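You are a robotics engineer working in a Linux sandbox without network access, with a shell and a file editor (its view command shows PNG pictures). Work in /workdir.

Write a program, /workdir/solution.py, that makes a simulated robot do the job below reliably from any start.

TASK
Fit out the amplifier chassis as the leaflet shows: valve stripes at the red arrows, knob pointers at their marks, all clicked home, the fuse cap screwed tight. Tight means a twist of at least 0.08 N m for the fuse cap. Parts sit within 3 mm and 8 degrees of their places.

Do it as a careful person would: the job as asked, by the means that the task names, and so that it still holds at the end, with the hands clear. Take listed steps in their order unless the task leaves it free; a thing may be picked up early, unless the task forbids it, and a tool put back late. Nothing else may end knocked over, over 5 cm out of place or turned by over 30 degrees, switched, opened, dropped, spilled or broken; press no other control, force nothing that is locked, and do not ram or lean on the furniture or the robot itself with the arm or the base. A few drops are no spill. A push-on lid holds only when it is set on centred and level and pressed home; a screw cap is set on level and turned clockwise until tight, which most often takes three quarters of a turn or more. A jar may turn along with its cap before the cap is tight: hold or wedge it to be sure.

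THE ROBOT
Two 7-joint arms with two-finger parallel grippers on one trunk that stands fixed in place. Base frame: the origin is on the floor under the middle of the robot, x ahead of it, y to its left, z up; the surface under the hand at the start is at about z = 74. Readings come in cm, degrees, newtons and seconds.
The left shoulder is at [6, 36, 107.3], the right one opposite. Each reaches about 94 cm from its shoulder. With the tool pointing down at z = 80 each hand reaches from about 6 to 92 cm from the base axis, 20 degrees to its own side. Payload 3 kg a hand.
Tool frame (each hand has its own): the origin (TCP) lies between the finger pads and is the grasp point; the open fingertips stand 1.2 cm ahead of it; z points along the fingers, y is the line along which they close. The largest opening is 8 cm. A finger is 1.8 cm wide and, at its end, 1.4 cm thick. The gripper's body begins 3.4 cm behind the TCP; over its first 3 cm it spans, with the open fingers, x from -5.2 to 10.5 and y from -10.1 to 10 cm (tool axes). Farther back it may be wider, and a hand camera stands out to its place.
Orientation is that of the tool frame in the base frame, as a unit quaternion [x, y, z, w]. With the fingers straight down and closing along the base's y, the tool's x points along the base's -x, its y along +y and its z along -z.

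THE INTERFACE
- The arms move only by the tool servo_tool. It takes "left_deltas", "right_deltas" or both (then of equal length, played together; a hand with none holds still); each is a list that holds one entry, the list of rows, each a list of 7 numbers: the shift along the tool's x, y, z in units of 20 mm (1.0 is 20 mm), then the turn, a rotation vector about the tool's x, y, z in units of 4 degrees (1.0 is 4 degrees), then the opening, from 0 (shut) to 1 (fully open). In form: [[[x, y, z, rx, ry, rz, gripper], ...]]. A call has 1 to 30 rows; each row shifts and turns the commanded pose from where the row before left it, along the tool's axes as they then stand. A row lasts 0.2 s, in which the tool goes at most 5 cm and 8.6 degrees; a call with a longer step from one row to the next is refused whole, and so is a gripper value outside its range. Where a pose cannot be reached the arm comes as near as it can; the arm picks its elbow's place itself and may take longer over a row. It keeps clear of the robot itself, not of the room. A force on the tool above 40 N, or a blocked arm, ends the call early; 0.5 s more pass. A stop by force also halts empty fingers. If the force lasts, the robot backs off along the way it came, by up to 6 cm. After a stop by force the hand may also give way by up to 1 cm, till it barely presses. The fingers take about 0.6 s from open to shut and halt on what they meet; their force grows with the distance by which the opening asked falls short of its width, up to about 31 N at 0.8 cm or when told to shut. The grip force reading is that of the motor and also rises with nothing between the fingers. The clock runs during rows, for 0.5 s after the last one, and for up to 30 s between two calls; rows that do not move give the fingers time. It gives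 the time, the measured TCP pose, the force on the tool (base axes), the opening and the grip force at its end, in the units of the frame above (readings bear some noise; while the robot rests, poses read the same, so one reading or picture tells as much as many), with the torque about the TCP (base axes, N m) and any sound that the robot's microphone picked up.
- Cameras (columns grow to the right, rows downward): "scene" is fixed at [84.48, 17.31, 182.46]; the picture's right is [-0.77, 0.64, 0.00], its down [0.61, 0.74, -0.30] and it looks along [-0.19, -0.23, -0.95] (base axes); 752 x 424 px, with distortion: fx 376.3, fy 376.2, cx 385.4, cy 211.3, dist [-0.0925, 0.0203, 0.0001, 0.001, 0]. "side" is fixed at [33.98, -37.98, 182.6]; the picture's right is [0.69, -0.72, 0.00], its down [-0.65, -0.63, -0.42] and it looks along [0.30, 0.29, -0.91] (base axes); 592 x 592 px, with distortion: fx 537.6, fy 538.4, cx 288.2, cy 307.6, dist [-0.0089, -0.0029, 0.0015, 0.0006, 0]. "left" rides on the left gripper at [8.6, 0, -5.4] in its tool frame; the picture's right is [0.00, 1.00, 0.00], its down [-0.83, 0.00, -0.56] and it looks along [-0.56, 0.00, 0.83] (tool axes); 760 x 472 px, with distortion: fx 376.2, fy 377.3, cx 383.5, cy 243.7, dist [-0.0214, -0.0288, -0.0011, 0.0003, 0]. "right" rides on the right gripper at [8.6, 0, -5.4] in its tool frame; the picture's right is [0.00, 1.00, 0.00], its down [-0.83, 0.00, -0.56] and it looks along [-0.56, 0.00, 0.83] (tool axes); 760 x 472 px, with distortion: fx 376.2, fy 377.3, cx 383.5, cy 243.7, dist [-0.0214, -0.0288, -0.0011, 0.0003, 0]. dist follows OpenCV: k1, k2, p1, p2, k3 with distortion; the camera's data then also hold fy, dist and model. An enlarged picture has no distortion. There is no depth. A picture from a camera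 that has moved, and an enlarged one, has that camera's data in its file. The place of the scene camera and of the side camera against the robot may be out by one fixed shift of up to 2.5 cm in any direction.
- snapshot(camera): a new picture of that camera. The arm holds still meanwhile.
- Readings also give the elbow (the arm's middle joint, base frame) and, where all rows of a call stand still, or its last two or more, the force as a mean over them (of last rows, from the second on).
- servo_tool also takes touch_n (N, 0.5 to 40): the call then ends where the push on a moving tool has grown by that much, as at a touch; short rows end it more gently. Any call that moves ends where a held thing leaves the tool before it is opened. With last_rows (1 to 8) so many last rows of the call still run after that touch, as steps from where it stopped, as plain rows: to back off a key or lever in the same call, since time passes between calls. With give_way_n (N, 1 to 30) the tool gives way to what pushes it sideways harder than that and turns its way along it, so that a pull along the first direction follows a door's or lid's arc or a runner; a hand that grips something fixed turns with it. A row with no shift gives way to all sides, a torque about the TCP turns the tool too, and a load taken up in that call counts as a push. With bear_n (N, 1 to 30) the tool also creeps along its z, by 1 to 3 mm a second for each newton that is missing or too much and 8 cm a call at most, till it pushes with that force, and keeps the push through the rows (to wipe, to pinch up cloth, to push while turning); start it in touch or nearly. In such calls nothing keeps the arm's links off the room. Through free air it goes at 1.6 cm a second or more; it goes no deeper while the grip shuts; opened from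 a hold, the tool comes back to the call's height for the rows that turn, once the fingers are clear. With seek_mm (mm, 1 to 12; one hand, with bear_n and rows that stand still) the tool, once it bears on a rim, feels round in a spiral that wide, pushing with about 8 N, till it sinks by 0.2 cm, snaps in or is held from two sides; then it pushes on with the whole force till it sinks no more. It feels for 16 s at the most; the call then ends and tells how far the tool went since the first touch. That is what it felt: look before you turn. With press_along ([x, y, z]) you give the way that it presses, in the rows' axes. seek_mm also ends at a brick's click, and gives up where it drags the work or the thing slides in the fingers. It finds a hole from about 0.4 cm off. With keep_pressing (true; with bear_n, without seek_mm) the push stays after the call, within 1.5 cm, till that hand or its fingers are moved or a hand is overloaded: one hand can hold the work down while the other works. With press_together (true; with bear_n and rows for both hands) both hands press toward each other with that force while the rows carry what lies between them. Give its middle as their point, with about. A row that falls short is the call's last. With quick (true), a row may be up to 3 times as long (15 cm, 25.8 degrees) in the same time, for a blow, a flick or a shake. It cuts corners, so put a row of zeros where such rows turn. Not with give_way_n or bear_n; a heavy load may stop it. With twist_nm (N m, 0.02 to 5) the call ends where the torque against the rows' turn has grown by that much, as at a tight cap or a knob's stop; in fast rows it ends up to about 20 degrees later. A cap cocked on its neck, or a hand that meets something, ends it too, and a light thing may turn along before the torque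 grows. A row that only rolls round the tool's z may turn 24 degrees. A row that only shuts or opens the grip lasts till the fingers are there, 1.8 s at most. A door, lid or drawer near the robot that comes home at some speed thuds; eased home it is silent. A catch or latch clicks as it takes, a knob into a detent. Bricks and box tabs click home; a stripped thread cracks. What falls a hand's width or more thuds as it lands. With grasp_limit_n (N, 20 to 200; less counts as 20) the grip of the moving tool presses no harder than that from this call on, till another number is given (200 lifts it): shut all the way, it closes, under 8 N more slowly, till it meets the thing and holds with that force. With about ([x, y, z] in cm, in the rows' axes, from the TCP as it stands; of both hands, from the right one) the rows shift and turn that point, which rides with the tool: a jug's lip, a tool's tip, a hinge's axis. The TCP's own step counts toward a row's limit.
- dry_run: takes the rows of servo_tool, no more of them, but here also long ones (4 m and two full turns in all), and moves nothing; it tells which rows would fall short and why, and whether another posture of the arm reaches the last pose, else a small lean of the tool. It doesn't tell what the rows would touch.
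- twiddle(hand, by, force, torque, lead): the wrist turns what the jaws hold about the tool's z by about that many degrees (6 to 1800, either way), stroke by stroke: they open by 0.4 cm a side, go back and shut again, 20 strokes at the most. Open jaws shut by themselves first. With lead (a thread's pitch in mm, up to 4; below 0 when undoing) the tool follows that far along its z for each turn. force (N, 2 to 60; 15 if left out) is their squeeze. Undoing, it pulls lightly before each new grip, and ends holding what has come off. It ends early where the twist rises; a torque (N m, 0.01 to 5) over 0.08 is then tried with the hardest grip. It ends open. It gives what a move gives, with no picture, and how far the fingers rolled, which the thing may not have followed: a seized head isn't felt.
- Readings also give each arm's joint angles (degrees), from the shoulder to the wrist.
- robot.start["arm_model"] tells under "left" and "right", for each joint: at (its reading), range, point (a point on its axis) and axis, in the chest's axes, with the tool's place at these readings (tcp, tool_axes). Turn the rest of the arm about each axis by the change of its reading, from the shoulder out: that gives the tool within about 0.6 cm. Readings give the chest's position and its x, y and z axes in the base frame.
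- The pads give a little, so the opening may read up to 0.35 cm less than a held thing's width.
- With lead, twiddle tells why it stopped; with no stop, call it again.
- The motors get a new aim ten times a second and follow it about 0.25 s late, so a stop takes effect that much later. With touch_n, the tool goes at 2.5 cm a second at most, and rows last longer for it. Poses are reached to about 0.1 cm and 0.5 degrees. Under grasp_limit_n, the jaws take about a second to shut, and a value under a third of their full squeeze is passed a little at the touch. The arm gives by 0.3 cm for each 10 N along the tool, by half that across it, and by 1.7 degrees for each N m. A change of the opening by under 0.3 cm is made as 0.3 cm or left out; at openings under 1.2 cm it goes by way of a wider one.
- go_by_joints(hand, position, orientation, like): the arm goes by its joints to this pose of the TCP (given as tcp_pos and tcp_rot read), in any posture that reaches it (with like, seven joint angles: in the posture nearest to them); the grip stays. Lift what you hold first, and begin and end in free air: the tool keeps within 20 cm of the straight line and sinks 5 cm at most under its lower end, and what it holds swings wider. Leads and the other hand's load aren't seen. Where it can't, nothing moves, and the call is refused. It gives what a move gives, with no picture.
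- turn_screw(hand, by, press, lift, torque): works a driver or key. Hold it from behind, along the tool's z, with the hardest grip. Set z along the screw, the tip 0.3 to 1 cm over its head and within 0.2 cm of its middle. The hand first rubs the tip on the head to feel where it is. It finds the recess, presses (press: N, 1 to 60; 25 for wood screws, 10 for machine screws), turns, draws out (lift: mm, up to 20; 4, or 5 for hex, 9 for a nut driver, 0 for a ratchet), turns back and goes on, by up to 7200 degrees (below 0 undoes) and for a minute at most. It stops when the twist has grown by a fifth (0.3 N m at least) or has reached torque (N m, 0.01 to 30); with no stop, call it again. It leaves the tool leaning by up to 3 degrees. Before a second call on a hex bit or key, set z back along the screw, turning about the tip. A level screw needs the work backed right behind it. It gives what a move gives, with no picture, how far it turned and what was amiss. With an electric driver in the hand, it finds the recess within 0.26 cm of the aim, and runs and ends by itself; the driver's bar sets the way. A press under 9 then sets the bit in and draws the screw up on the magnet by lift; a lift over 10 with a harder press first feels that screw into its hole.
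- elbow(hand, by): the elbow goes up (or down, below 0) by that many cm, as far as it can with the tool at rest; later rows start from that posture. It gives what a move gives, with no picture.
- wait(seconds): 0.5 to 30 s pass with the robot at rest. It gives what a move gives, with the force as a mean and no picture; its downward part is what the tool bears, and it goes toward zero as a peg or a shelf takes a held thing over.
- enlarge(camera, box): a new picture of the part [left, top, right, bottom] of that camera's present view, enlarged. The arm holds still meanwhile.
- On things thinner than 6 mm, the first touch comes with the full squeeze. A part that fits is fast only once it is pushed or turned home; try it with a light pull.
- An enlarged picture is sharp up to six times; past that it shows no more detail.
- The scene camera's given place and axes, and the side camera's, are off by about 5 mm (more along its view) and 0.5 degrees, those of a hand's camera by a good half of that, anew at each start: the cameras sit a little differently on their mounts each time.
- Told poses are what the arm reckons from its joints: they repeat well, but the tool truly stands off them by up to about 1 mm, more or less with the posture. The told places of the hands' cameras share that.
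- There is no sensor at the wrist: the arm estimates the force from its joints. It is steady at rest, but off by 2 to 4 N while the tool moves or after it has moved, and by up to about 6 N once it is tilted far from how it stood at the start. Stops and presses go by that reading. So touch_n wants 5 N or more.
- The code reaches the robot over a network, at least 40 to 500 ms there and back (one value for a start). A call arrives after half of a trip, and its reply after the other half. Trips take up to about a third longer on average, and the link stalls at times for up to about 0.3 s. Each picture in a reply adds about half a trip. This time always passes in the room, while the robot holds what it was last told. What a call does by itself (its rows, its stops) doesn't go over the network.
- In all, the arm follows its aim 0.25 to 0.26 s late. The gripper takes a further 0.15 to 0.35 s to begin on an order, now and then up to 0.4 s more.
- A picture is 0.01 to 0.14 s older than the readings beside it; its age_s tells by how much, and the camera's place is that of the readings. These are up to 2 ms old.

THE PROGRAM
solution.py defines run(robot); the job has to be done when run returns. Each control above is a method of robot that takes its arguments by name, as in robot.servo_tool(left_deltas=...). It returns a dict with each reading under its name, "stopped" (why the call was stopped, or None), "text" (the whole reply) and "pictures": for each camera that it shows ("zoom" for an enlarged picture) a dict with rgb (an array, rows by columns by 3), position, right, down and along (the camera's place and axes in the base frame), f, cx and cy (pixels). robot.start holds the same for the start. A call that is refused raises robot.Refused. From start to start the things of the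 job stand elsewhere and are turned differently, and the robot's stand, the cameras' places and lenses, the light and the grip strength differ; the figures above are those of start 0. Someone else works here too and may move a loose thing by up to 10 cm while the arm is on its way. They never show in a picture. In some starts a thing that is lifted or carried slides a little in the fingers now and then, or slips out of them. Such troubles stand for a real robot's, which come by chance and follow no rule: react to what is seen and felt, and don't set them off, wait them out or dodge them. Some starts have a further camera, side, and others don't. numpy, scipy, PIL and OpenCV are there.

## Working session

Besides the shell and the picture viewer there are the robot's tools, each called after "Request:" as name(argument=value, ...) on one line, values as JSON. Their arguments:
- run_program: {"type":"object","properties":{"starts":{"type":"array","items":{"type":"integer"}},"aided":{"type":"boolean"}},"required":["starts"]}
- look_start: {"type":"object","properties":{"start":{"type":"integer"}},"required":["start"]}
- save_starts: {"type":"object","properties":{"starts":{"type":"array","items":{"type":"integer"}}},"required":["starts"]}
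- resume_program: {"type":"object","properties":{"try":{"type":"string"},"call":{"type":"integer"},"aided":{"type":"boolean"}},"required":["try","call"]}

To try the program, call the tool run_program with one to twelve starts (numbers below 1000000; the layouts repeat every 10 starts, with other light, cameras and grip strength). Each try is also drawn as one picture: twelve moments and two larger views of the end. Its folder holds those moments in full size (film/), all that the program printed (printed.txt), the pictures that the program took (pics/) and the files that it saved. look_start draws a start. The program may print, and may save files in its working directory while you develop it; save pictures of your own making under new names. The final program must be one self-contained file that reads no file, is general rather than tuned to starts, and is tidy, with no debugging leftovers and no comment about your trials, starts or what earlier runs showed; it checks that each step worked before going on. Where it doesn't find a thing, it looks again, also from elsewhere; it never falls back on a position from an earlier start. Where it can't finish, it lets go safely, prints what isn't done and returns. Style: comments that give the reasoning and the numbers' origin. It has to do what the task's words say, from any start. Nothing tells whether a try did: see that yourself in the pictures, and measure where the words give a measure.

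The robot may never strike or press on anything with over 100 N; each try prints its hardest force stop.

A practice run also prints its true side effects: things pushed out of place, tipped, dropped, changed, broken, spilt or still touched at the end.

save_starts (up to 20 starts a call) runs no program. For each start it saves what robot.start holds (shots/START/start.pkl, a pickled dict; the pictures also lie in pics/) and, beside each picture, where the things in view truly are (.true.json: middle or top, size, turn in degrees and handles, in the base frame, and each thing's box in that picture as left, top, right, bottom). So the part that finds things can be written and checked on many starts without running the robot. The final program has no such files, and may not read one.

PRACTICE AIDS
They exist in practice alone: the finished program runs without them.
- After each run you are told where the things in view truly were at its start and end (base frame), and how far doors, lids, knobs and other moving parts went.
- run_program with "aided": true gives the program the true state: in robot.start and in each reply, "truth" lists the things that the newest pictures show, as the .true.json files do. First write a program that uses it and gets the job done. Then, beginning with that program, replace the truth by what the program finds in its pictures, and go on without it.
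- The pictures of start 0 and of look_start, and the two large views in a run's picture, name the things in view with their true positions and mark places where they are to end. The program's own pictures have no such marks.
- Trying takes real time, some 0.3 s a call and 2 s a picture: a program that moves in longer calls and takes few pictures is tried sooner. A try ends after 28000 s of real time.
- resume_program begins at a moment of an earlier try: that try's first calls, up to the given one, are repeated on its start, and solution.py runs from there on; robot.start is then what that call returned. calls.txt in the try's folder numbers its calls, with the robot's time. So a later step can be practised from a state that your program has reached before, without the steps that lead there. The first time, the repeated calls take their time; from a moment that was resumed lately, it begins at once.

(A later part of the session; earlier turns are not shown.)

```bash
cd /workdir && cat src/30_view.py src/40_bench.py
```

```text
# ---------------------------------------------------------------------------------------------
# Pictures, and fitting shapes to them
# ---------------------------------------------------------------------------------------------

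def sample(image, pixels):
    """Bilinear values of an image at an array of (column, row); zero outside it."""
    flat = np.clip(pixels.reshape(-1, 2), -9.0, 9999.0).astype(np.float32)
    padded = np.concatenate([flat, np.zeros((-len(flat) % 512 + 512, 2), np.float32)])  # remap wants a 2-d map
    values = cv2.remap(image, padded.reshape(-1, 512, 2), None, cv2.INTER_LINEAR)
    return values.reshape((-1,) + image.shape[2:])[:len(flat)].reshape(pixels.shape[:-1] + image.shape[2:])


class View:
    """An undistorted picture from a hand's camera, with the pose it was taken from."""

    def __init__(self, picture, arm, target):
        self.arm, self.tool, self.rgb, self.f = arm, arm.tool, picture["rgb"], picture["f"]
        self.centre = np.array([picture["cx"], picture["cy"]]) - 0.5  # array indices name pixel middles
        self.told = frame(np.transpose([picture[k] for k in ("right", "down", "along")]), picture["position"])
        self.scale = self.f / norm(target - place_of(self.told))  # pixels per cm at the target
        self.clear = np.zeros(self.rgb.shape[:2], np.uint8)
        self.clear[3:-3, 3:-3] = 1
        # The square root evens out the grain between bright and shaded parts of a picture.
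        smooth = cv2.GaussianBlur(np.sqrt(self.rgb.astype(np.float32) + 4.0), (0, 0), 0.9)
        gx, gy = (cv2.Sobel(smooth, cv2.CV_32F, dx, 1 - dx, scale=0.125) for dx in (1, 0))
        self.slopes = np.dstack([dot(gx, gx), dot(gx, gy), dot(gy, gy)])
        # Most of a picture is plain, so a low quantile of its slope measures the grain.
        self.faint = max(0.05, 3.5 * np.sqrt(np.quantile((self.slopes[..., 0] + self.slopes[..., 2])[::4, ::4], 0.3)))

    @property
    def camera(self):
        return self.told @ self.arm.mount

    def copy(self):
        """The same picture, from which other things can be struck."""
        twin = copy.copy(self)
        twin.clear = self.clear.copy()
        return twin

    @cached_property
    def paints(self):
        """For each of the colours how well each pixel fits it, 0 to 1, at half the size."""
        small = cv2.pyrDown(self.rgb)
        around = cv2.medianBlur(cv2.resize(small.max(2), None, fx=0.25, fy=0.25, interpolation=cv2.INTER_AREA), 21)
        red, green, blue = np.log(small / self.arm.white + 8.0).astype(np.float32).transpose(2, 0, 1)
        hue, saturation = np.degrees(np.arctan2(blue - green, red - green)), np.hypot(blue - green, red - green)
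        light = np.log((small.max(2) + 8.0) / (cv2.resize(around, hue.shape[::-1]) + 8.0)).astype(np.float32)
        inside = [np.minimum.reduce([(within - np.abs(wrap(hue - tone))) / 10, (saturation - pale) / 0.1,
                                     (rich - saturation) / 0.1, (light - dim) / 0.2, (bright - light) / 0.2])
                  for tone, within, pale, rich, dim, bright in PAINTS.values()]
        return np.clip(np.array(inside) + 0.5, 0.0, 1.0).astype(np.float16)

    @cached_property
    def layers(self):
        """Half-size maps for a coarse search: nearness to an edge for 8 directions, then the colours."""
        maps, slopes = [], cv2.pyrDown(self.slopes)
        for along in heading(np.arange(8) * 22.5).astype(np.float32):
            steep = self.contrast(slopes, along) ** 2
            near = grown = steep / (steep + self.faint ** 2) * self.clear[::2, ::2]
            for step in range(1, 6):
                grown = cv2.dilate(grown, cv2.getStructuringElement(step % 2, (3, 3)))
                near = np.maximum(near, grown * (1 - step / 7))
            maps.append(near)
        return (255 * np.concatenate([maps, self.paints])).astype(np.uint8)

    def project(self, points):
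        camera = self.camera
        local = (points - place_of(camera)) @ camera[:3, :3]
        return self.centre + self.f * local[..., :2] / np.maximum(local[..., 2:], 0.5)

    def shows(self, points):
        return sample(self.clear, self.project(points)) > 0

    def covers(self, poses, shape):
        """For which of these poses the shape is at least partly in the picture."""
        off = np.abs(self.project(place_of(poses)) - np.array(self.clear.shape[::-1]) / 2)
        return np.all(off < np.array(self.clear.shape[::-1]) / 2 + shape.length / 2 * self.scale, axis=-1)

    def hide(self, points):
        """Leave out of all fits what lies behind the convex hull of these points."""
        hull = cv2.convexHull(np.clip(self.project(points), -5000, 5000).astype(np.int32))
        cv2.fillConvexPoly(self.clear, hull, 0)

    def outline(self, shape, poses):
        """The edge points of a shape at each of these poses, their directions and weights."""
        eyes = carry(np.linalg.inv(poses), [place_of(self.camera)])[:, 0]
        points, tangents, weights = shape.edges(eyes)
        return carry(poses, points), tangents @ np.swapaxes(poses[:, :3, :3], 1, 2), weights

    def coat(self, shape, poses):
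        """The painted spots of a shape at each of these poses, their colours and weights."""
        eyes = carry(np.linalg.inv(poses), [place_of(self.camera)])[:, 0]
        points, colours, weights = shape.patches(eyes)
        return carry(poses, points), np.broadcast_to(colours, weights.shape), weights

    def lookup(self, maps, points, layers, weights, offsets=np.zeros((1, 3))):
        """Weighted sums of map values, and of the weights in sight, for each pose and each offset of it."""
        pose, point = np.nonzero(weights > 0)
        camera = self.camera
        x, y, z = (((points[pose, point] - place_of(camera)) @ camera[:3, :3]).T.astype(np.float32)[:, :, None]
                   + (offsets @ camera[:3, :3]).T.astype(np.float32)[:, None])
        z = np.float32(self.f / 2) / np.maximum(z, 0.5)
        column, row = (np.clip(a * z + np.float32(c / 2 + 0.5), 0, size - 1).astype(np.int32)
                       for a, c, size in zip((x, y), self.centre, maps.shape[:0:-1]))
        pixel = row * maps.shape[2] + column
        seen = np.ascontiguousarray(self.clear[::2, ::2]).take(pixel).astype(np.float32)
        values = maps.take(pixel + (layers[pose, point] * maps[0].size)[:, None]) * seen
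        summing = sparse.csr_matrix((weights[pose, point], (pose, np.arange(len(pose)))), (len(points), len(pose)))
        return np.array([summing @ values, summing @ seen])

    @staticmethod
    def contrast(slopes, along):
        """How steeply the colour changes across a direction; nil for edges 35 degrees off it."""
        x, y = along[..., 0], along[..., 1]
        lengthwise = slopes[..., 0] * x * x + 2 * slopes[..., 1] * x * y + slopes[..., 2] * y * y
        return np.sqrt(np.maximum(slopes[..., 0] + slopes[..., 2] - 3 * lengthwise, 0.0))

    def match(self, points, tangents, reach):
        """For each edge point the likeliest edge in the picture within reach.

        Gives the direction in which the point would have to move, how far, and a strength 0 to 1.
        """
        across = unit(np.cross(tangents, points - place_of(self.camera)))
        here = self.project(points)
        sideways = (self.project(points + 0.01 * across) - here) / 0.01
        along = unit(self.project(points + 0.01 * tangents) - here)
        count = int(np.clip(reach * self.scale, 2, 24)) + 1
        offsets = np.arange(-count, count + 1, dtype=np.float32) * reach / (count - 1)
        pixels = here[..., None, :].astype(np.float32) + offsets[:, None] * sideways[..., None, :].astype(np.float32)
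        steep = self.contrast(sample(self.slopes, pixels), along[..., None, :].astype(np.float32))
        before, peak, after = steep[..., :-2], steep[..., 1:-1], steep[..., 2:]
        merit = (peak > before) * (peak >= after) * peak / (peak + 3 * self.faint) * np.exp(-(offsets[1:-1] / reach) ** 2)
        best = merit.argmax(-1)[..., None]
        before, peak, after, merit = (np.take_along_axis(a, best, -1)[..., 0] for a in (before, peak, after, merit))
        between = np.clip(0.5 * (before - after) / np.minimum(before - 2 * peak + after, -1e-6), -0.5, 0.5)
        distance = offsets[best[..., 0] + 1] + between * (offsets[1] - offsets[0])
        return across, distance, (merit > 0) * peak ** 2 / (peak ** 2 + self.faint ** 2)

    def pulls(self, shape, poses, reach):
        """What this picture says about a small move (shift, turn in radians) of each pose.

        Gives the normal equations of a robust fit, and the points and directions behind them.
        """
        points, tangents, weights = self.outline(shape, poses)
        weights = weights * self.shows(points)
        across, distance, strength = self.match(points, tangents, reach)
        levers = np.concatenate([across, np.cross(points - place_of(poses)[:, None], across)], -1)
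        # Neighbouring points share their errors: count each as if it were good to 0.1 cm.
        weights = weights * strength / (1 + (distance / (0.4 * reach)) ** 2) / 0.1 ** 2
        weighted = np.swapaxes(levers * weights[..., None], 1, 2)
        return weighted @ levers, (weighted @ distance[..., None])[..., 0]


def moved(poses, step):
    return frame(turn(np.degrees(step[..., 3:])) @ poses[..., :3, :3], place_of(poses) + step[..., :3])


def doubt(shift, tilt, axes=np.eye(3)):
    """The information in a guess that is good to these cm and degrees along and about the axes."""
    information = np.zeros((6, 6))
    information[:3, :3] = axes / np.square(np.broadcast_to(shift, 3)) @ axes.T
    information[3:, 3:] = axes / np.square(np.radians(np.broadcast_to(tilt, 3))) @ axes.T
    return information


def refine(views, shape, poses, prior, reaches=(0.5, 0.35, 0.2, 0.12, 0.12)):
    """Pull a stack of guessed poses onto the edges in the views, with a narrowing search."""
    poses, travelled = poses.copy(), np.zeros((len(poses), 6))
    prior = np.broadcast_to(prior, (len(poses), 6, 6))
    for reach in reaches:
        matrix, vector = prior.copy(), -(prior @ travelled[..., None])[..., 0]
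        for view in views:
            near = view.covers(poses, shape)
            if near.any():
                more = view.pulls(shape, poses[near], reach)
                matrix[near] += more[0]
                vector[near] += more[1]
        step = np.linalg.solve(matrix, vector[..., None])[..., 0]
        poses, travelled = moved(poses, step), travelled + step
    return poses


def verdict(edges, paint, enough):
    """A score from 0 to 1 out of the (fitting, seen) sums.  What is hardly seen scores little."""
    return edges[0] / np.maximum(edges[1], enough) * (0.5 + 0.5 * (paint[0] + 0.08) / (paint[1] + 0.1))


def sweep(views, shape, poses, offsets):
    """Coarse scores of a shape for each pose, shifted by each offset."""
    edges, paint = np.zeros((2, 2, len(poses), len(offsets)))
    whole = 1.0
    for view in views:
        points, tangents, weights = view.outline(shape, poses)
        whole = np.maximum(whole, weights.sum(1, keepdims=True))
        along = view.project(points + 0.01 * tangents) - view.project(points)
        edges += view.lookup(view.layers, points, np.rint(bearing(along) / 22.5).astype(int) % 8, weights, offsets)
        points, colours, weights = view.coat(shape, poses)
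        paint += view.lookup(view.layers, points, colours + 8, weights, offsets)
    edges[0] /= 255
    paint[0] /= 255
    return verdict(edges, paint, whole * min(1.5, 0.6 * len(views) + 0.1))


def agreement(views, shape, poses, reach=0.12):
    """Fine scores of a shape at these poses."""
    edges, paint = np.zeros((2, 2, len(poses)))
    whole = np.ones(len(poses))
    for view in views:
        near = view.covers(poses, shape)
        if near.any():
            # Each picture may be out by about a millimetre against the others.
            own = refine([view], shape, poses[near], doubt(0.08, 0.5), (2 * reach, 1.2 * reach))
            points, tangents, weights = view.outline(shape, own)
            whole[near] = np.maximum(whole[near], weights.sum(1))
            weights = weights * view.shows(points)
            edges[:, near] += [dot(weights, view.match(points, tangents, reach)[2]), weights.sum(1)]
            paint[:, near] += view.lookup(view.paints, *view.coat(shape, own))[..., 0]
    return verdict(edges, paint, whole * min(1.5, 0.6 * len(views) + 0.1))


def distinct(poses, scores, most, apart=1.0, turned=25.0, axis=2):
    """The indices of the best poses, leaving out those that are much like a better one."""
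    order, chosen = np.argsort(-scores), []
    while len(order) and len(chosen) < most:
        best = poses[order[0]]
        chosen.append(order[0])
        order = order[(norm(place_of(poses[order]) - place_of(best)) > apart)
                      | (angle_between(poses[order, :3, axis], best[:3, axis]) > turned)]
    return np.array(chosen, int)


# ---------------------------------------------------------------------------------------------
# The bench: what stands where, as the pictures show it
# ---------------------------------------------------------------------------------------------

CELL = 0.2                               # side of a cell of the height maps
CORNER = np.array([10.0, -90.0])         # they cover all that the hands can reach on the table
MAP_SIZE = (550, 900)
SURE = 0.45                              # score from which a shape counts as seen


@dataclass(eq=False)
class Part:
    kind: Kind
    pose: np.ndarray
    seat: Seat = None        # where it is fitted
    fast: bool = False       # whether it has clicked home there, or is screwed tight
    marked: bool = False     # whether the pose's spin is that of its stripe or pointer

    @property
    def place(self):
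        return place_of(self.pose)

    @property
    def tilt(self):
        return float(angle_between(axis_of(self.pose), UP))


def cells_of(points):
    index = np.rint((points[..., :2] - CORNER) / CELL).astype(int)
    return np.clip(index[..., 0], 0, MAP_SIZE[0] - 1), np.clip(index[..., 1], 0, MAP_SIZE[1] - 1)


def raise_to(heights, outline, top):
    """Raise a height map to top inside the convex hull of the outline's points."""
    mask = np.zeros(MAP_SIZE, np.uint8)
    hull = cv2.convexHull(np.rint((outline[:, 1::-1] - CORNER[::-1]) / CELL * 16).astype(np.int32))
    cv2.fillConvexPoly(mask, hull, 1, shift=4)
    np.maximum(heights, top, out=heights, where=mask > 0, casting="unsafe")


def raise_over(heights, kind, pose):
    """Raise a height map to the upper side of a part."""
    points = carry(pose, kind.skin)
    np.maximum.at(heights, cells_of(points), points[:, 2].astype(np.float32))


def crosses(point, eye, box):
    """Whether the line of sight to a point passes through an upright box, or close by it."""
    outline = cv2.convexHull(box[:, :2].astype(np.float32))
    return any(z < box[:, 2].max() + 1.5 and cv2.pointPolygonTest(outline, (x, y), True) > -1.5 for x, y, z in np.linspace(point, eye, 20))
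< truncated lines 284-389 >
...g(doubt(5.0, (0.05, 0.05, 10.0)), *[doubt((0.25, 0.25, 0.5), 0.3)] * len(arms))
    slop = np.linalg.inv(doubt(0.06, 0.08))  # the tool stands off its told pose anew in each picture
    for reach in (1.0, 0.7, 0.5, 0.35, 0.25, 0.15, 0.12, 0.12):
        matrix, vector = prior.copy(), -prior @ total
        for view in views:
            own, pull = (a[0] for a in view.pulls(CHASSIS, chassis[None], reach))
            lever = adjoint(view.tool, place_of(chassis))
            soft = np.linalg.inv(np.eye(6) + own @ lever @ slop @ lever.T)
            chain = np.hstack([np.eye(6)] + [-adjoint(view.camera, place_of(chassis)) * (arm is view.arm) for arm in arms])
            matrix += chain.T @ soft @ own @ chain
            vector += chain.T @ soft @ pull
        step = np.linalg.solve(matrix, vector)
        total += step
        chassis = moved(chassis, step[:6])
        for arm, change in zip(arms, step[6:].reshape(-1, 6)):
            arm.mount = arm.mount @ moved(np.eye(4), change)
    bare = carry(chassis, grid([-4.5, 1.5], np.arange(-2, 15, 2), [0]))  # plain grey metal
    for arm in arms:
        rgb = np.concatenate([sample(v.rgb, v.project(bare))[v.shows(bare)] for v in views if v.arm is arm]) + 1.0
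        rgb = rgb[rgb.max(1) <= max(245, np.median(rgb.max(1)))]
        arm.white = np.median(rgb / rgb[:, 1:2], axis=0)
    return chassis


def rests(kind):
    """The ways in which a part can rest on a level top at the origin."""
    lying = heading(np.arange(0.0, 360.0, 12.0 if kind.length > 3.0 else 30.0))
    axes = np.concatenate([[UP], [-UP] * kind.topsy or np.zeros((0, 3)), lying])
    return frame(turn(swing(UP, axes)), np.outer(np.where(axes[:, 2] == 0, kind.radius, kind.length / 2), UP))


class Bench:
    def __init__(self, chassis):
        self.chassis = chassis
        self.ground = np.full(MAP_SIZE, self.table, np.float32)  # the table and the mat on it
        self.fixed = self.ground.copy()                          # with the leaflet and the cloth
        self.bare = np.zeros(MAP_SIZE, bool)                     # where a part may be put down
        self.holders, self.leaflet, self.parts = [], None, []

    # ---- the fixed things

    @property
    def table(self):
        return self.chassis[2, 3] - CHASSIS_HEIGHT - MAT_HEIGHT

    def move_chassis(self, pose):
        for part in self.parts:
            if part.seat:
                part.pose = pose @ np.linalg.inv(self.chassis) @ part.pose
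        self.chassis = pose

    def plan_view(self, views, colour, height):
        """The share of a colour at each cell of the maps, over all the pictures that show it."""
        points = np.c_[CORNER + CELL * grid(range(0, MAP_SIZE[0], 2), range(0, MAP_SIZE[1], 2)), np.full(np.prod(MAP_SIZE) // 4, height)]
        total, count = np.zeros((2, len(points)), np.float32)
        for view in views:
            seen = view.shows(points)
            total[seen] += sample(view.paints[COLOURS.index(colour)].astype(np.float32), view.project(points[seen]) / 2)
            count += seen
        return np.kron((total / np.maximum(count, 1)).reshape(np.array(MAP_SIZE) // 2), np.ones((2, 2), np.float32))

    @staticmethod
    def blobs(mask, least):
        """The cells of each patch in a mask that covers at least that many square cm."""
        mask = cv2.morphologyEx(mask.astype(np.uint8), cv2.MORPH_OPEN, np.ones((5, 5), np.uint8))
        count, labels, stats, _ = cv2.connectedComponentsWithStats(mask)
        return [np.argwhere(labels == k) for k in range(1, count) if stats[k, cv2.CC_STAT_AREA] * CELL ** 2 >= least]

    def find_furniture(self, views):
        top = self.table + MAT_HEIGHT
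        self.ground[:] = self.table
        mat = np.concatenate(self.blobs(self.plan_view(views, "mat", top) > 0.5, 60.0) + [np.zeros((0, 2), int)])
        outline = carry(self.chassis, corners((-10, 10), (-16, 16), [-CHASSIS_HEIGHT]))
        middle, size, angle = cv2.minAreaRect(np.concatenate([CORNER + CELL * mat, outline[:, :2]]).astype(np.float32))
        x, y = np.outer(size, [-0.5, 0.5])
        pose = refine(views, Flat([rectangle(x, y, 0.0)]), frame(yawed(angle), [[*middle, top]]), doubt((1, 1, 0.02), (0.01, 0.01, 1)))[0]
        raise_to(self.ground, carry(pose, corners(x, y, [0.0])), top)
        self.fixed = self.ground.copy()

        spots = place_of(self.chassis) * [1, 1, 0] + grid(np.arange(7, 29, 7), np.arange(-49, 50, 7), [self.table])
        guesses = search(views, LEAFLET, frame(yawed(np.arange(-30.0, 31.0, 3.0))), spots, 1.0, 12, axis=0)
        pose, score = best_fit(views, LEAFLET, guesses, doubt((2, 2, 0.3), (0.1, 1, 3)), (1.2, 0.8, 0.5, 0.3), 0.3)
        if score > SURE:
            self.leaflet = carry(pose, LEAFLET_CORNERS)
            for share in np.linspace(0.0, 1.0, 30):  # steps over the sheet, and its prop behind it
                foot = self.leaflet[:2] + max(share - 0.04, -0.02) * (self.leaflet[:1:-1] - self.leaflet[:2])
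                raise_to(self.fixed, np.r_[foot, self.leaflet[2:] + 8.0 * pose[:3, 0]], np.interp(share, [0, 1], self.leaflet[1:3, 2]))
        views = self.without_chassis(views)

        for cloth in self.blobs(self.plan_view(views, "yellow", self.table + 1.0) > 0.4, 25.0):
            mask = np.zeros(MAP_SIZE, np.uint8)
            mask[tuple(cloth.T)] = 1
            inward = CELL * cv2.distanceTransform(cv2.morphologyEx(mask, cv2.MORPH_CLOSE, np.ones((15, 15))), cv2.DIST_L2, 3)
            self.fixed = np.maximum(self.fixed, self.table + np.minimum(0.8 * inward, 4.5))  # its folds pile up inwards
        self.bare = self.plan_view(views, "mat", top) + self.plan_view(views, "grey", self.table) * (1 - self.plan_view(views, "dark", self.table)) > 0.6
        self.find_holders(views)

    def find_holders(self, views):
        top = self.table + MAT_HEIGHT + HOLDER_HEIGHT
        self.holders, left = [], list(HOLDERS)
        fits = []
        for blob in self.blobs(cv2.morphologyEx(self.plan_view(views, "wood", top), cv2.MORPH_CLOSE, np.ones((7, 7))) > 0.4, 4.0):
            spot = np.r_[CORNER + CELL * blob.mean(0), top]
            for holder in HOLDERS:
                guesses = search(views, holder.shape, frame(yawed(np.arange(0.0, 180.0, 4.0))), [spot], 0.7, 4, axis=0)
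                fits.append((*best_fit(views, holder.shape, guesses, doubt((1, 1, 0.02), (0.01, 0.01, 5)), (0.5, 0.3, 0.2, 0.12)), holder))
        for pose, score, holder in sorted(fits, key=lambda fit: -fit[1]):
            if score > SURE and holder in left and all(norm(place_of(pose) - place_of(other)) > 4.0 for _, other in self.holders):
                self.holders.append((holder, pose))
                left.remove(holder)

    def without_chassis(self, views):
        views = [view.copy() for view in views]
        for view in views:
            view.hide(carry(self.chassis, corners((-10.1, 10.1), (-16.1, 16.1), [0.0])))
            view.hide(carry(self.chassis, corners(*TRANSFORMER)))
        return views

    def mask(self, view, part=None):
        """Strike from a picture what stands in front of a part, or of the chassis' top."""
        eye = place_of(view.camera)
        limit = norm((part.place - eye)[:2]) if part and not view.arm.load else np.inf
        for other in self.parts:
            if other is not part and norm((other.place - eye)[:2]) < limit - 0.5:
                view.hide(other.kind.hull(other.pose))
        for box in (corners(*TRANSFORMER), corners((-10, 10), (-16, 16), (-CHASSIS_HEIGHT, 0.0))):
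            box = carry(self.chassis, box)
            if not part or view.arm.load:
                view.hide(box)
                break
            if part.place[2] < box[:, 2].max() and crosses(part.place, eye, box):
                view.hide(box)

    def supports(self):
        """Heights of all that a part can lie on."""
        heights = self.ground.copy()
        for holder, pose in self.holders:
            raise_to(heights, carry(pose, corners((-0.5, 0.5), (-0.5, 0.5), [0]) * [holder.width, holder.length, 0]), pose[2, 3])
        raise_to(heights, carry(self.chassis, corners((-10, 10), (-16, 16), [0])), self.chassis[2, 3])
        return heights

    def holes(self, kind):
        """The poses of a part of this kind in each hole that takes it."""
        return [pose @ frame(place=[0.0, y, kind.length / 2 - kind.sunk])
                for holder, pose in self.holders if kind in holder.takes for y in holder.holes]

    # ---- the loose parts

    def busy_spots(self, views, middle, span, on_chassis):
        """Points on a grid, at each height of support there, with the edges and colours seen near them."""
        supports = self.supports()
        spots = middle * [1, 1, 0] + grid(*(np.arange(-s, s + 0.1, 4.2) for s in span), [0])
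        patch = grid(np.linspace(-2.7, 2.7, 10), np.linspace(-2.7, 2.7, 10), [0])
        spots = np.array([spot + level * UP for spot in spots for level in np.unique(supports[cells_of(spot + 0.8 * patch)])
                          if self.fixed[cells_of(spot + patch)].min() < level + 2.0 and (level > self.table + 4.0) == on_chassis]).reshape(-1, 3)
        points = spots[:, None] + patch + 1.2 * UP
        total, count = np.zeros((len(spots), 1 + len(COLOURS))), np.zeros((len(spots), 1))
        for view in views:
            seen = view.shows(points)
            pixels = view.project(points) / 2
            # A part shows edges in many directions; the rim of the mat or of a rack in few.
            maps = [np.sort(view.layers[:8], axis=0)[4], *view.layers[8:]]
            total += np.transpose([((sample(layer, pixels) > 128) * seen).sum(1) for layer in maps])
            count += seen.sum(1, keepdims=True)
        return spots, total / (count + 30)

    def possible(self, kind, poses):
        """False for poses in which a part would be inside its support or hang in the air."""
        supports, hull = self.supports(), kind.hull(poses)
        borne = (hull[..., 2] - supports[cells_of(hull)]).min(-1) < 0.7
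        under = np.maximum(supports, self.fixed)[cells_of(place_of(poses))]
        return borne & (place_of(poses)[:, 2] > under + 0.5 * min(kind.radius, 0.4))

    def settle(self, views, kind, pose):
        """The nearest pose at rest on a level top or in a hole, unless the pictures speak against it."""
        hull = kind.hull(pose)
        level = min(np.unique(self.supports()[cells_of(hull)]), key=lambda height: abs(height - hull[:, 2].min()))
        along = axis_of(pose)
        if abs(along[2]) > 0.7:
            rest = frame(turn(swing(along, UP * np.sign(along[2]))) @ pose[:3, :3], [*pose[:2, 3], level + kind.length / 2])
            rest[2, 3] = next((hole[2, 3] for hole in self.holes(kind) if norm(place_of(hole) - place_of(pose)) < 0.6), rest[2, 3])
            prior = doubt((0.3, 0.3, 0.01), 0.1)
        else:
            rest = frame(turn(swing(along, along * [1, 1, 0])) @ pose[:3, :3], [*pose[:2, 3], level + kind.radius])
            prior = doubt((0.3, 0.3, 0.05), (1.5, 1.5, 10.0))
        if abs(rest[2, 3] - pose[2, 3]) > 0.5:
            return pose
        rest = refine(views, kind.shape, rest[None], prior, (0.25, 0.15, 0.12, 0.12))[0]
        at_rest, free = agreement(views, kind.shape, np.array([rest, pose]))
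        return rest if at_rest > free - 0.06 else pose

    def find_anew(self, views, middle, span):
        """Find the loose parts in an area: in the holes and where they were, then anywhere, then on the chassis."""
        def inside(pose):
            return np.all(np.abs(place_of(pose) - middle)[:2] < span)

        before, self.parts = self.parts, [part for part in self.parts if part.seat or not inside(part.pose)]
        wanted = [seat.kind for seat in SEATS]
        for part in self.parts:
            wanted.remove(part.kind)
            for view in views:
                view.hide(part.kind.hull(part.pose))
        around, guesses = self.without_chassis(views), {}
        for kind in dict.fromkeys(wanted):
            if poses := list(filter(inside, self.holes(kind) + [part.pose for part in before if part.kind is kind])):
                poses = refine(around, kind.shape, np.array(poses), doubt(0.15, 2.0), (0.3, 0.2, 0.12))
                guesses[kind] = poses[self.possible(kind, poses)]
        self.parts += self.claim(around, wanted, guesses, SURE)
        self.parts += self.find_parts(around, wanted, middle, span, False)
        self.parts += self.find_parts(views, wanted, middle, span, True)

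    def find_parts(self, views, wanted, middle, span, on_chassis):
        """Search an area for parts of the wanted kinds, on the chassis or around it."""
        if not wanted:
            return []
        spots, evidence = self.busy_spots(views, middle, span, on_chassis)
        guesses, floor = {}, np.maximum(self.supports(), self.fixed)
        for kind in dict.fromkeys(wanted):
            near = spots[(evidence[:, 0] > 0.03) & (evidence[:, 1 + int(kind.shape.spots[0, 0])] > 0.01)]
            if len(near):
                poses = search(views, kind.shape, rests(kind), near, 0.6, 15 + 15 * wanted.count(kind), floor=floor)
                poses = refine(views, kind.shape, poses, doubt((0.5, 0.5, 0.15), 10.0))
                poses = poses[self.possible(kind, poses)]
                scores = agreement(views, kind.shape, poses)
                best = [k for k in distinct(poses, scores, 2 + wanted.count(kind)) if scores[k] > 0.3]
                poses = np.reshape([polish(views, kind, poses[k]) for k in best], (-1, 4, 4))
                guesses[kind] = poses[self.possible(kind, poses)]
        return self.claim(views, wanted, guesses, SURE + 0.15 * on_chassis)  # its sockets and clamps look much like parts

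    def claim(self, views, wanted, guesses, least):
        """Take the best guesses one by one off the wanted list; each is then struck from the pictures."""
        scores = {kind: np.append(agreement(views, kind.shape, poses), 0.0) for kind, poses in guesses.items()}
        found = []
        while kinds := [kind for kind in wanted if kind in scores and scores[kind].max() > least]:
            # A large shape that fits explains more of the pictures than a small one that fits as well.
            kind = max(kinds, key=lambda k: (scores[k].max() - 0.3) * np.sqrt(k.length * k.radius))
            part = Part(kind, self.settle(views, kind, guesses[kind][scores[kind].argmax()]))
            found.append(part)
            wanted.remove(kind)
            for view in views:
                view.hide(part.place + 1.1 * (kind.hull(part.pose) - part.place))
            for other, poses in guesses.items():
                gap = norm(place_of(poses) - part.place)
                scores[other][np.flatnonzero(gap < kind.radius)] = 0.0
                near = np.flatnonzero((gap < 12.0) & (scores[other][:-1] > 0.7*least))
                scores[other][near] = agreement(views, other.shape, poses[near])
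        return found
```

```bash
cd /workdir && sed -n 48,165p src/40_bench.py
```

```text
def crosses(point, eye, box):
    """Whether the line of sight to a point passes through an upright box, or close by it."""
    outline = cv2.convexHull(box[:, :2].astype(np.float32))
    return any(z < box[:, 2].max() + 1.5 and cv2.pointPolygonTest(outline, (x, y), True) > -1.5 for x, y, z in np.linspace(point, eye, 20))


def search(views, shape, poses, spots, step, keep, axis=2, floor=None):
    """The best poses of a shape from a coarse search; the poses are tried at and around each spot.

    With a height map as floor, places under it are left out.
    """
    offsets = grid(np.arange(-3, 4), np.arange(-3, 4), [0]) * step
    found, scores = [], []
    for spot in spots:
        near = [view for view in views if view.covers(frame(place=spot), shape)]
        table = sweep(near, shape, shifted(poses, spot), offsets)
        if floor is not None:
            table *= spot[2] + poses[:, 2, 3:] > floor[cells_of(spot + offsets)]
        which, where = np.unravel_index(np.argsort(-table, axis=None)[:60], table.shape)
        found.append(shifted(poses[which], spot + offsets[where]))
        scores.append(table[which, where])
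    found, scores = np.concatenate(found), np.concatenate(scores)
    return found[distinct(found, scores, keep, 1.7 * step, axis=axis)]


def best_fit(views, shape, guesses, prior, reaches, tolerance=0.12):
    """The pose that fits best after refining each guess, and its score."""
    poses = refine(views, shape, guesses, prior, reaches)
    scores = agreement(views, shape, poses, tolerance)
    return poses[scores.argmax()], scores.max()


def polish(views, kind, pose):
    """Refine from many starts around a pose: a part may lean, or a shadow may have caught the fit."""
    scatter = np.random.default_rng(0).normal(size=(24, 6)) * np.r_[0.25, 0.25, 0.3, np.radians([13.0, 13.0, 9.0])]
    scatter[0] = 0.0
    before = 0.3
    for share in (1.0, -1.0, 0.7, -0.7, 0.5):
        pose, score = best_fit(views, kind.shape, moved(pose, share * scatter), doubt(0.5, 20.0), (0.35, 0.25, 0.15, 0.12))
        if score < before + 0.015:
            break
        before = score
    return pose


def read_mark(views, kind, pose):
    """The pose spun so that its x points at the stripe or pointer, or None if that doesn't show."""
    angles = np.arange(0.0, 360.0, 2.0)
    if kind.mark == "pointer":  # (height, radius, share of the axis in the face's normal) of hoops that cross the mark
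        hoops, aside = [(kind.length, radius, 1.0) for radius in (0.5, 0.65, 0.8, 0.92)], 0.24
    else:
        hoops, aside = [(z, 1.6, 0.0) for z in (1.6, 1.95, 2.3, 2.65, 2.95)], 0.4
    total, count = np.zeros((2, len(angles)))
    for view in views:
        own = refine([view], kind.shape, pose[None], doubt(0.1, 0.5, pose[:3, :3]), (0.25, 0.15, 0.1))[0]
        # A white mark is bright in all three colours, a black one dark in all.
        ink = np.log(view.rgb.min(2) + np.float32(20)) if kind.ink > 0 else -np.log(view.rgb.max(2) + np.float32(20))
        for z, radius, share in hoops:
            points = carry(own, radius * heading(angles) + (z - kind.length / 2) * UP)
            normals = (share * UP + (1 - share) * heading(angles)) @ own[:3, :3].T
            weight = np.clip(5 * dot(normals, unit(place_of(view.camera) - points)) - 0.5, 0.0, 1.0) * view.shows(points)
            values, step = sample(ink, view.project(points)), int(np.degrees(aside / radius) / 2)
            total += weight * np.minimum(values - np.maximum(np.roll(values, step), np.roll(values, -step)), 0.8).clip(-0.1)
            count += weight
    ridge = ndimage.gaussian_filter1d(total / (count + 1.5), 2.0, mode="wrap")
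    if ridge.max() < 0.2:
        return None
    peak = np.maximum(ridge - 0.4 * ridge.max(), 0.0) * (np.abs(wrap(angles - angles[ridge.argmax()])) < 20)
    return pose @ frame(yawed(bearing(peak @ heading(angles))))


def find_chassis(views, middle):
    """The chassis' rough pose from wide pictures of the table around a point on it, or None."""
    spots = middle + grid(np.arange(-21, 22, 7), np.arange(-35, 36, 7), [MAT_HEIGHT + CHASSIS_HEIGHT])
    guesses = search(views, CHASSIS_OUTLINE, frame(yawed(np.arange(0.0, 360.0, 5.0))), spots, 1.0, 6, axis=0)
    pose, score = best_fit(views, CHASSIS_OUTLINE, guesses, doubt((2, 2, 1), (0.1, 0.1, 5)), (1.2, 0.8, 0.5, 0.3), 0.25)
    return pose if score > 0.7 else None


def sight_chassis(view, chassis):
    """The chassis' pose as one close picture has it, or None if it isn't about where it is thought to be."""
    wire = CHASSIS.wire[view.shows(carry(chassis, CHASSIS.wire[:, :3]))]
    if len(wire) < 30:  # too little of it shows to tell
        return chassis
    pose, score = best_fit([view], Flat([wire]), chassis[None], doubt((0.12, 0.12, 0.04), (0.05, 0.05, 0.15)), (0.3, 0.2, 0.12, 0.1))
    return pose if score > SURE else None


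def fit_held(view, kind, guess):
    """The pose of a part in the fingers.  It may have slid, or swung about the line they close along."""
    axes = view.tool[:3, :3]
    prior = doubt((0.25, 0.08, 0.25), (0.7, 3.0, 0.7), axes)
    pose, score = best_fit([view], kind.shape, guess[None], prior, (0.3, 0.2, 0.12, 0.08))
    slides = [frame(turn(pitch * axes[:, 1]), place_of(view.tool) + axes @ [x, 0.0, z]) @ shifted(guess, -place_of(view.tool))
              for x, z, pitch in grid([-0.5, 0, 0.5], [-0.5, 0, 0.5, 1.0], [-20, -10, 0, 10, 20])]
    slid, better = best_fit([view], kind.shape, np.array(slides), prior, (0.4, 0.3, 0.2, 0.12, 0.08))
    return slid if better > max(score + 0.08, SURE) else pose if score > 0.3 else guess


def adjoint(pose, about):
    """Turns a small move of a pose, in its own axes, into the same move about a point, in the base's."""
    matrix = np.kron(np.eye(2), pose[:3, :3])
    matrix[:3, 3:] = np.cross(pose[:3, :3].T, about - place_of(pose)).T
    return matrix


def calibrate(views, chassis, arms):
    """Fit the chassis' pose together with how each camera sits on its mount, and each one's white."""
    total = np.zeros(6 + 6 * len(arms))
    prior = linalg.block_diag(doubt(5.0, (0.05, 0.05, 10.0)), *[doubt((0.25, 0.25, 0.5), 0.3)] * len(arms))
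    slop = np.linalg.inv(doubt(0.06, 0.08))  # the tool stands off its told pose anew in each picture
    for reach in (1.0, 0.7, 0.5, 0.35, 0.25, 0.15, 0.12, 0.12):
        matrix, vector = prior.copy(), -prior @ total
        for view in views:
            own, pull = (a[0] for a in view.pulls(CHASSIS, chassis[None], reach))
            lever = adjoint(view.tool, place_of(chassis))
            soft = np.linalg.inv(np.eye(6) + own @ lever @ slop @ lever.T)
```

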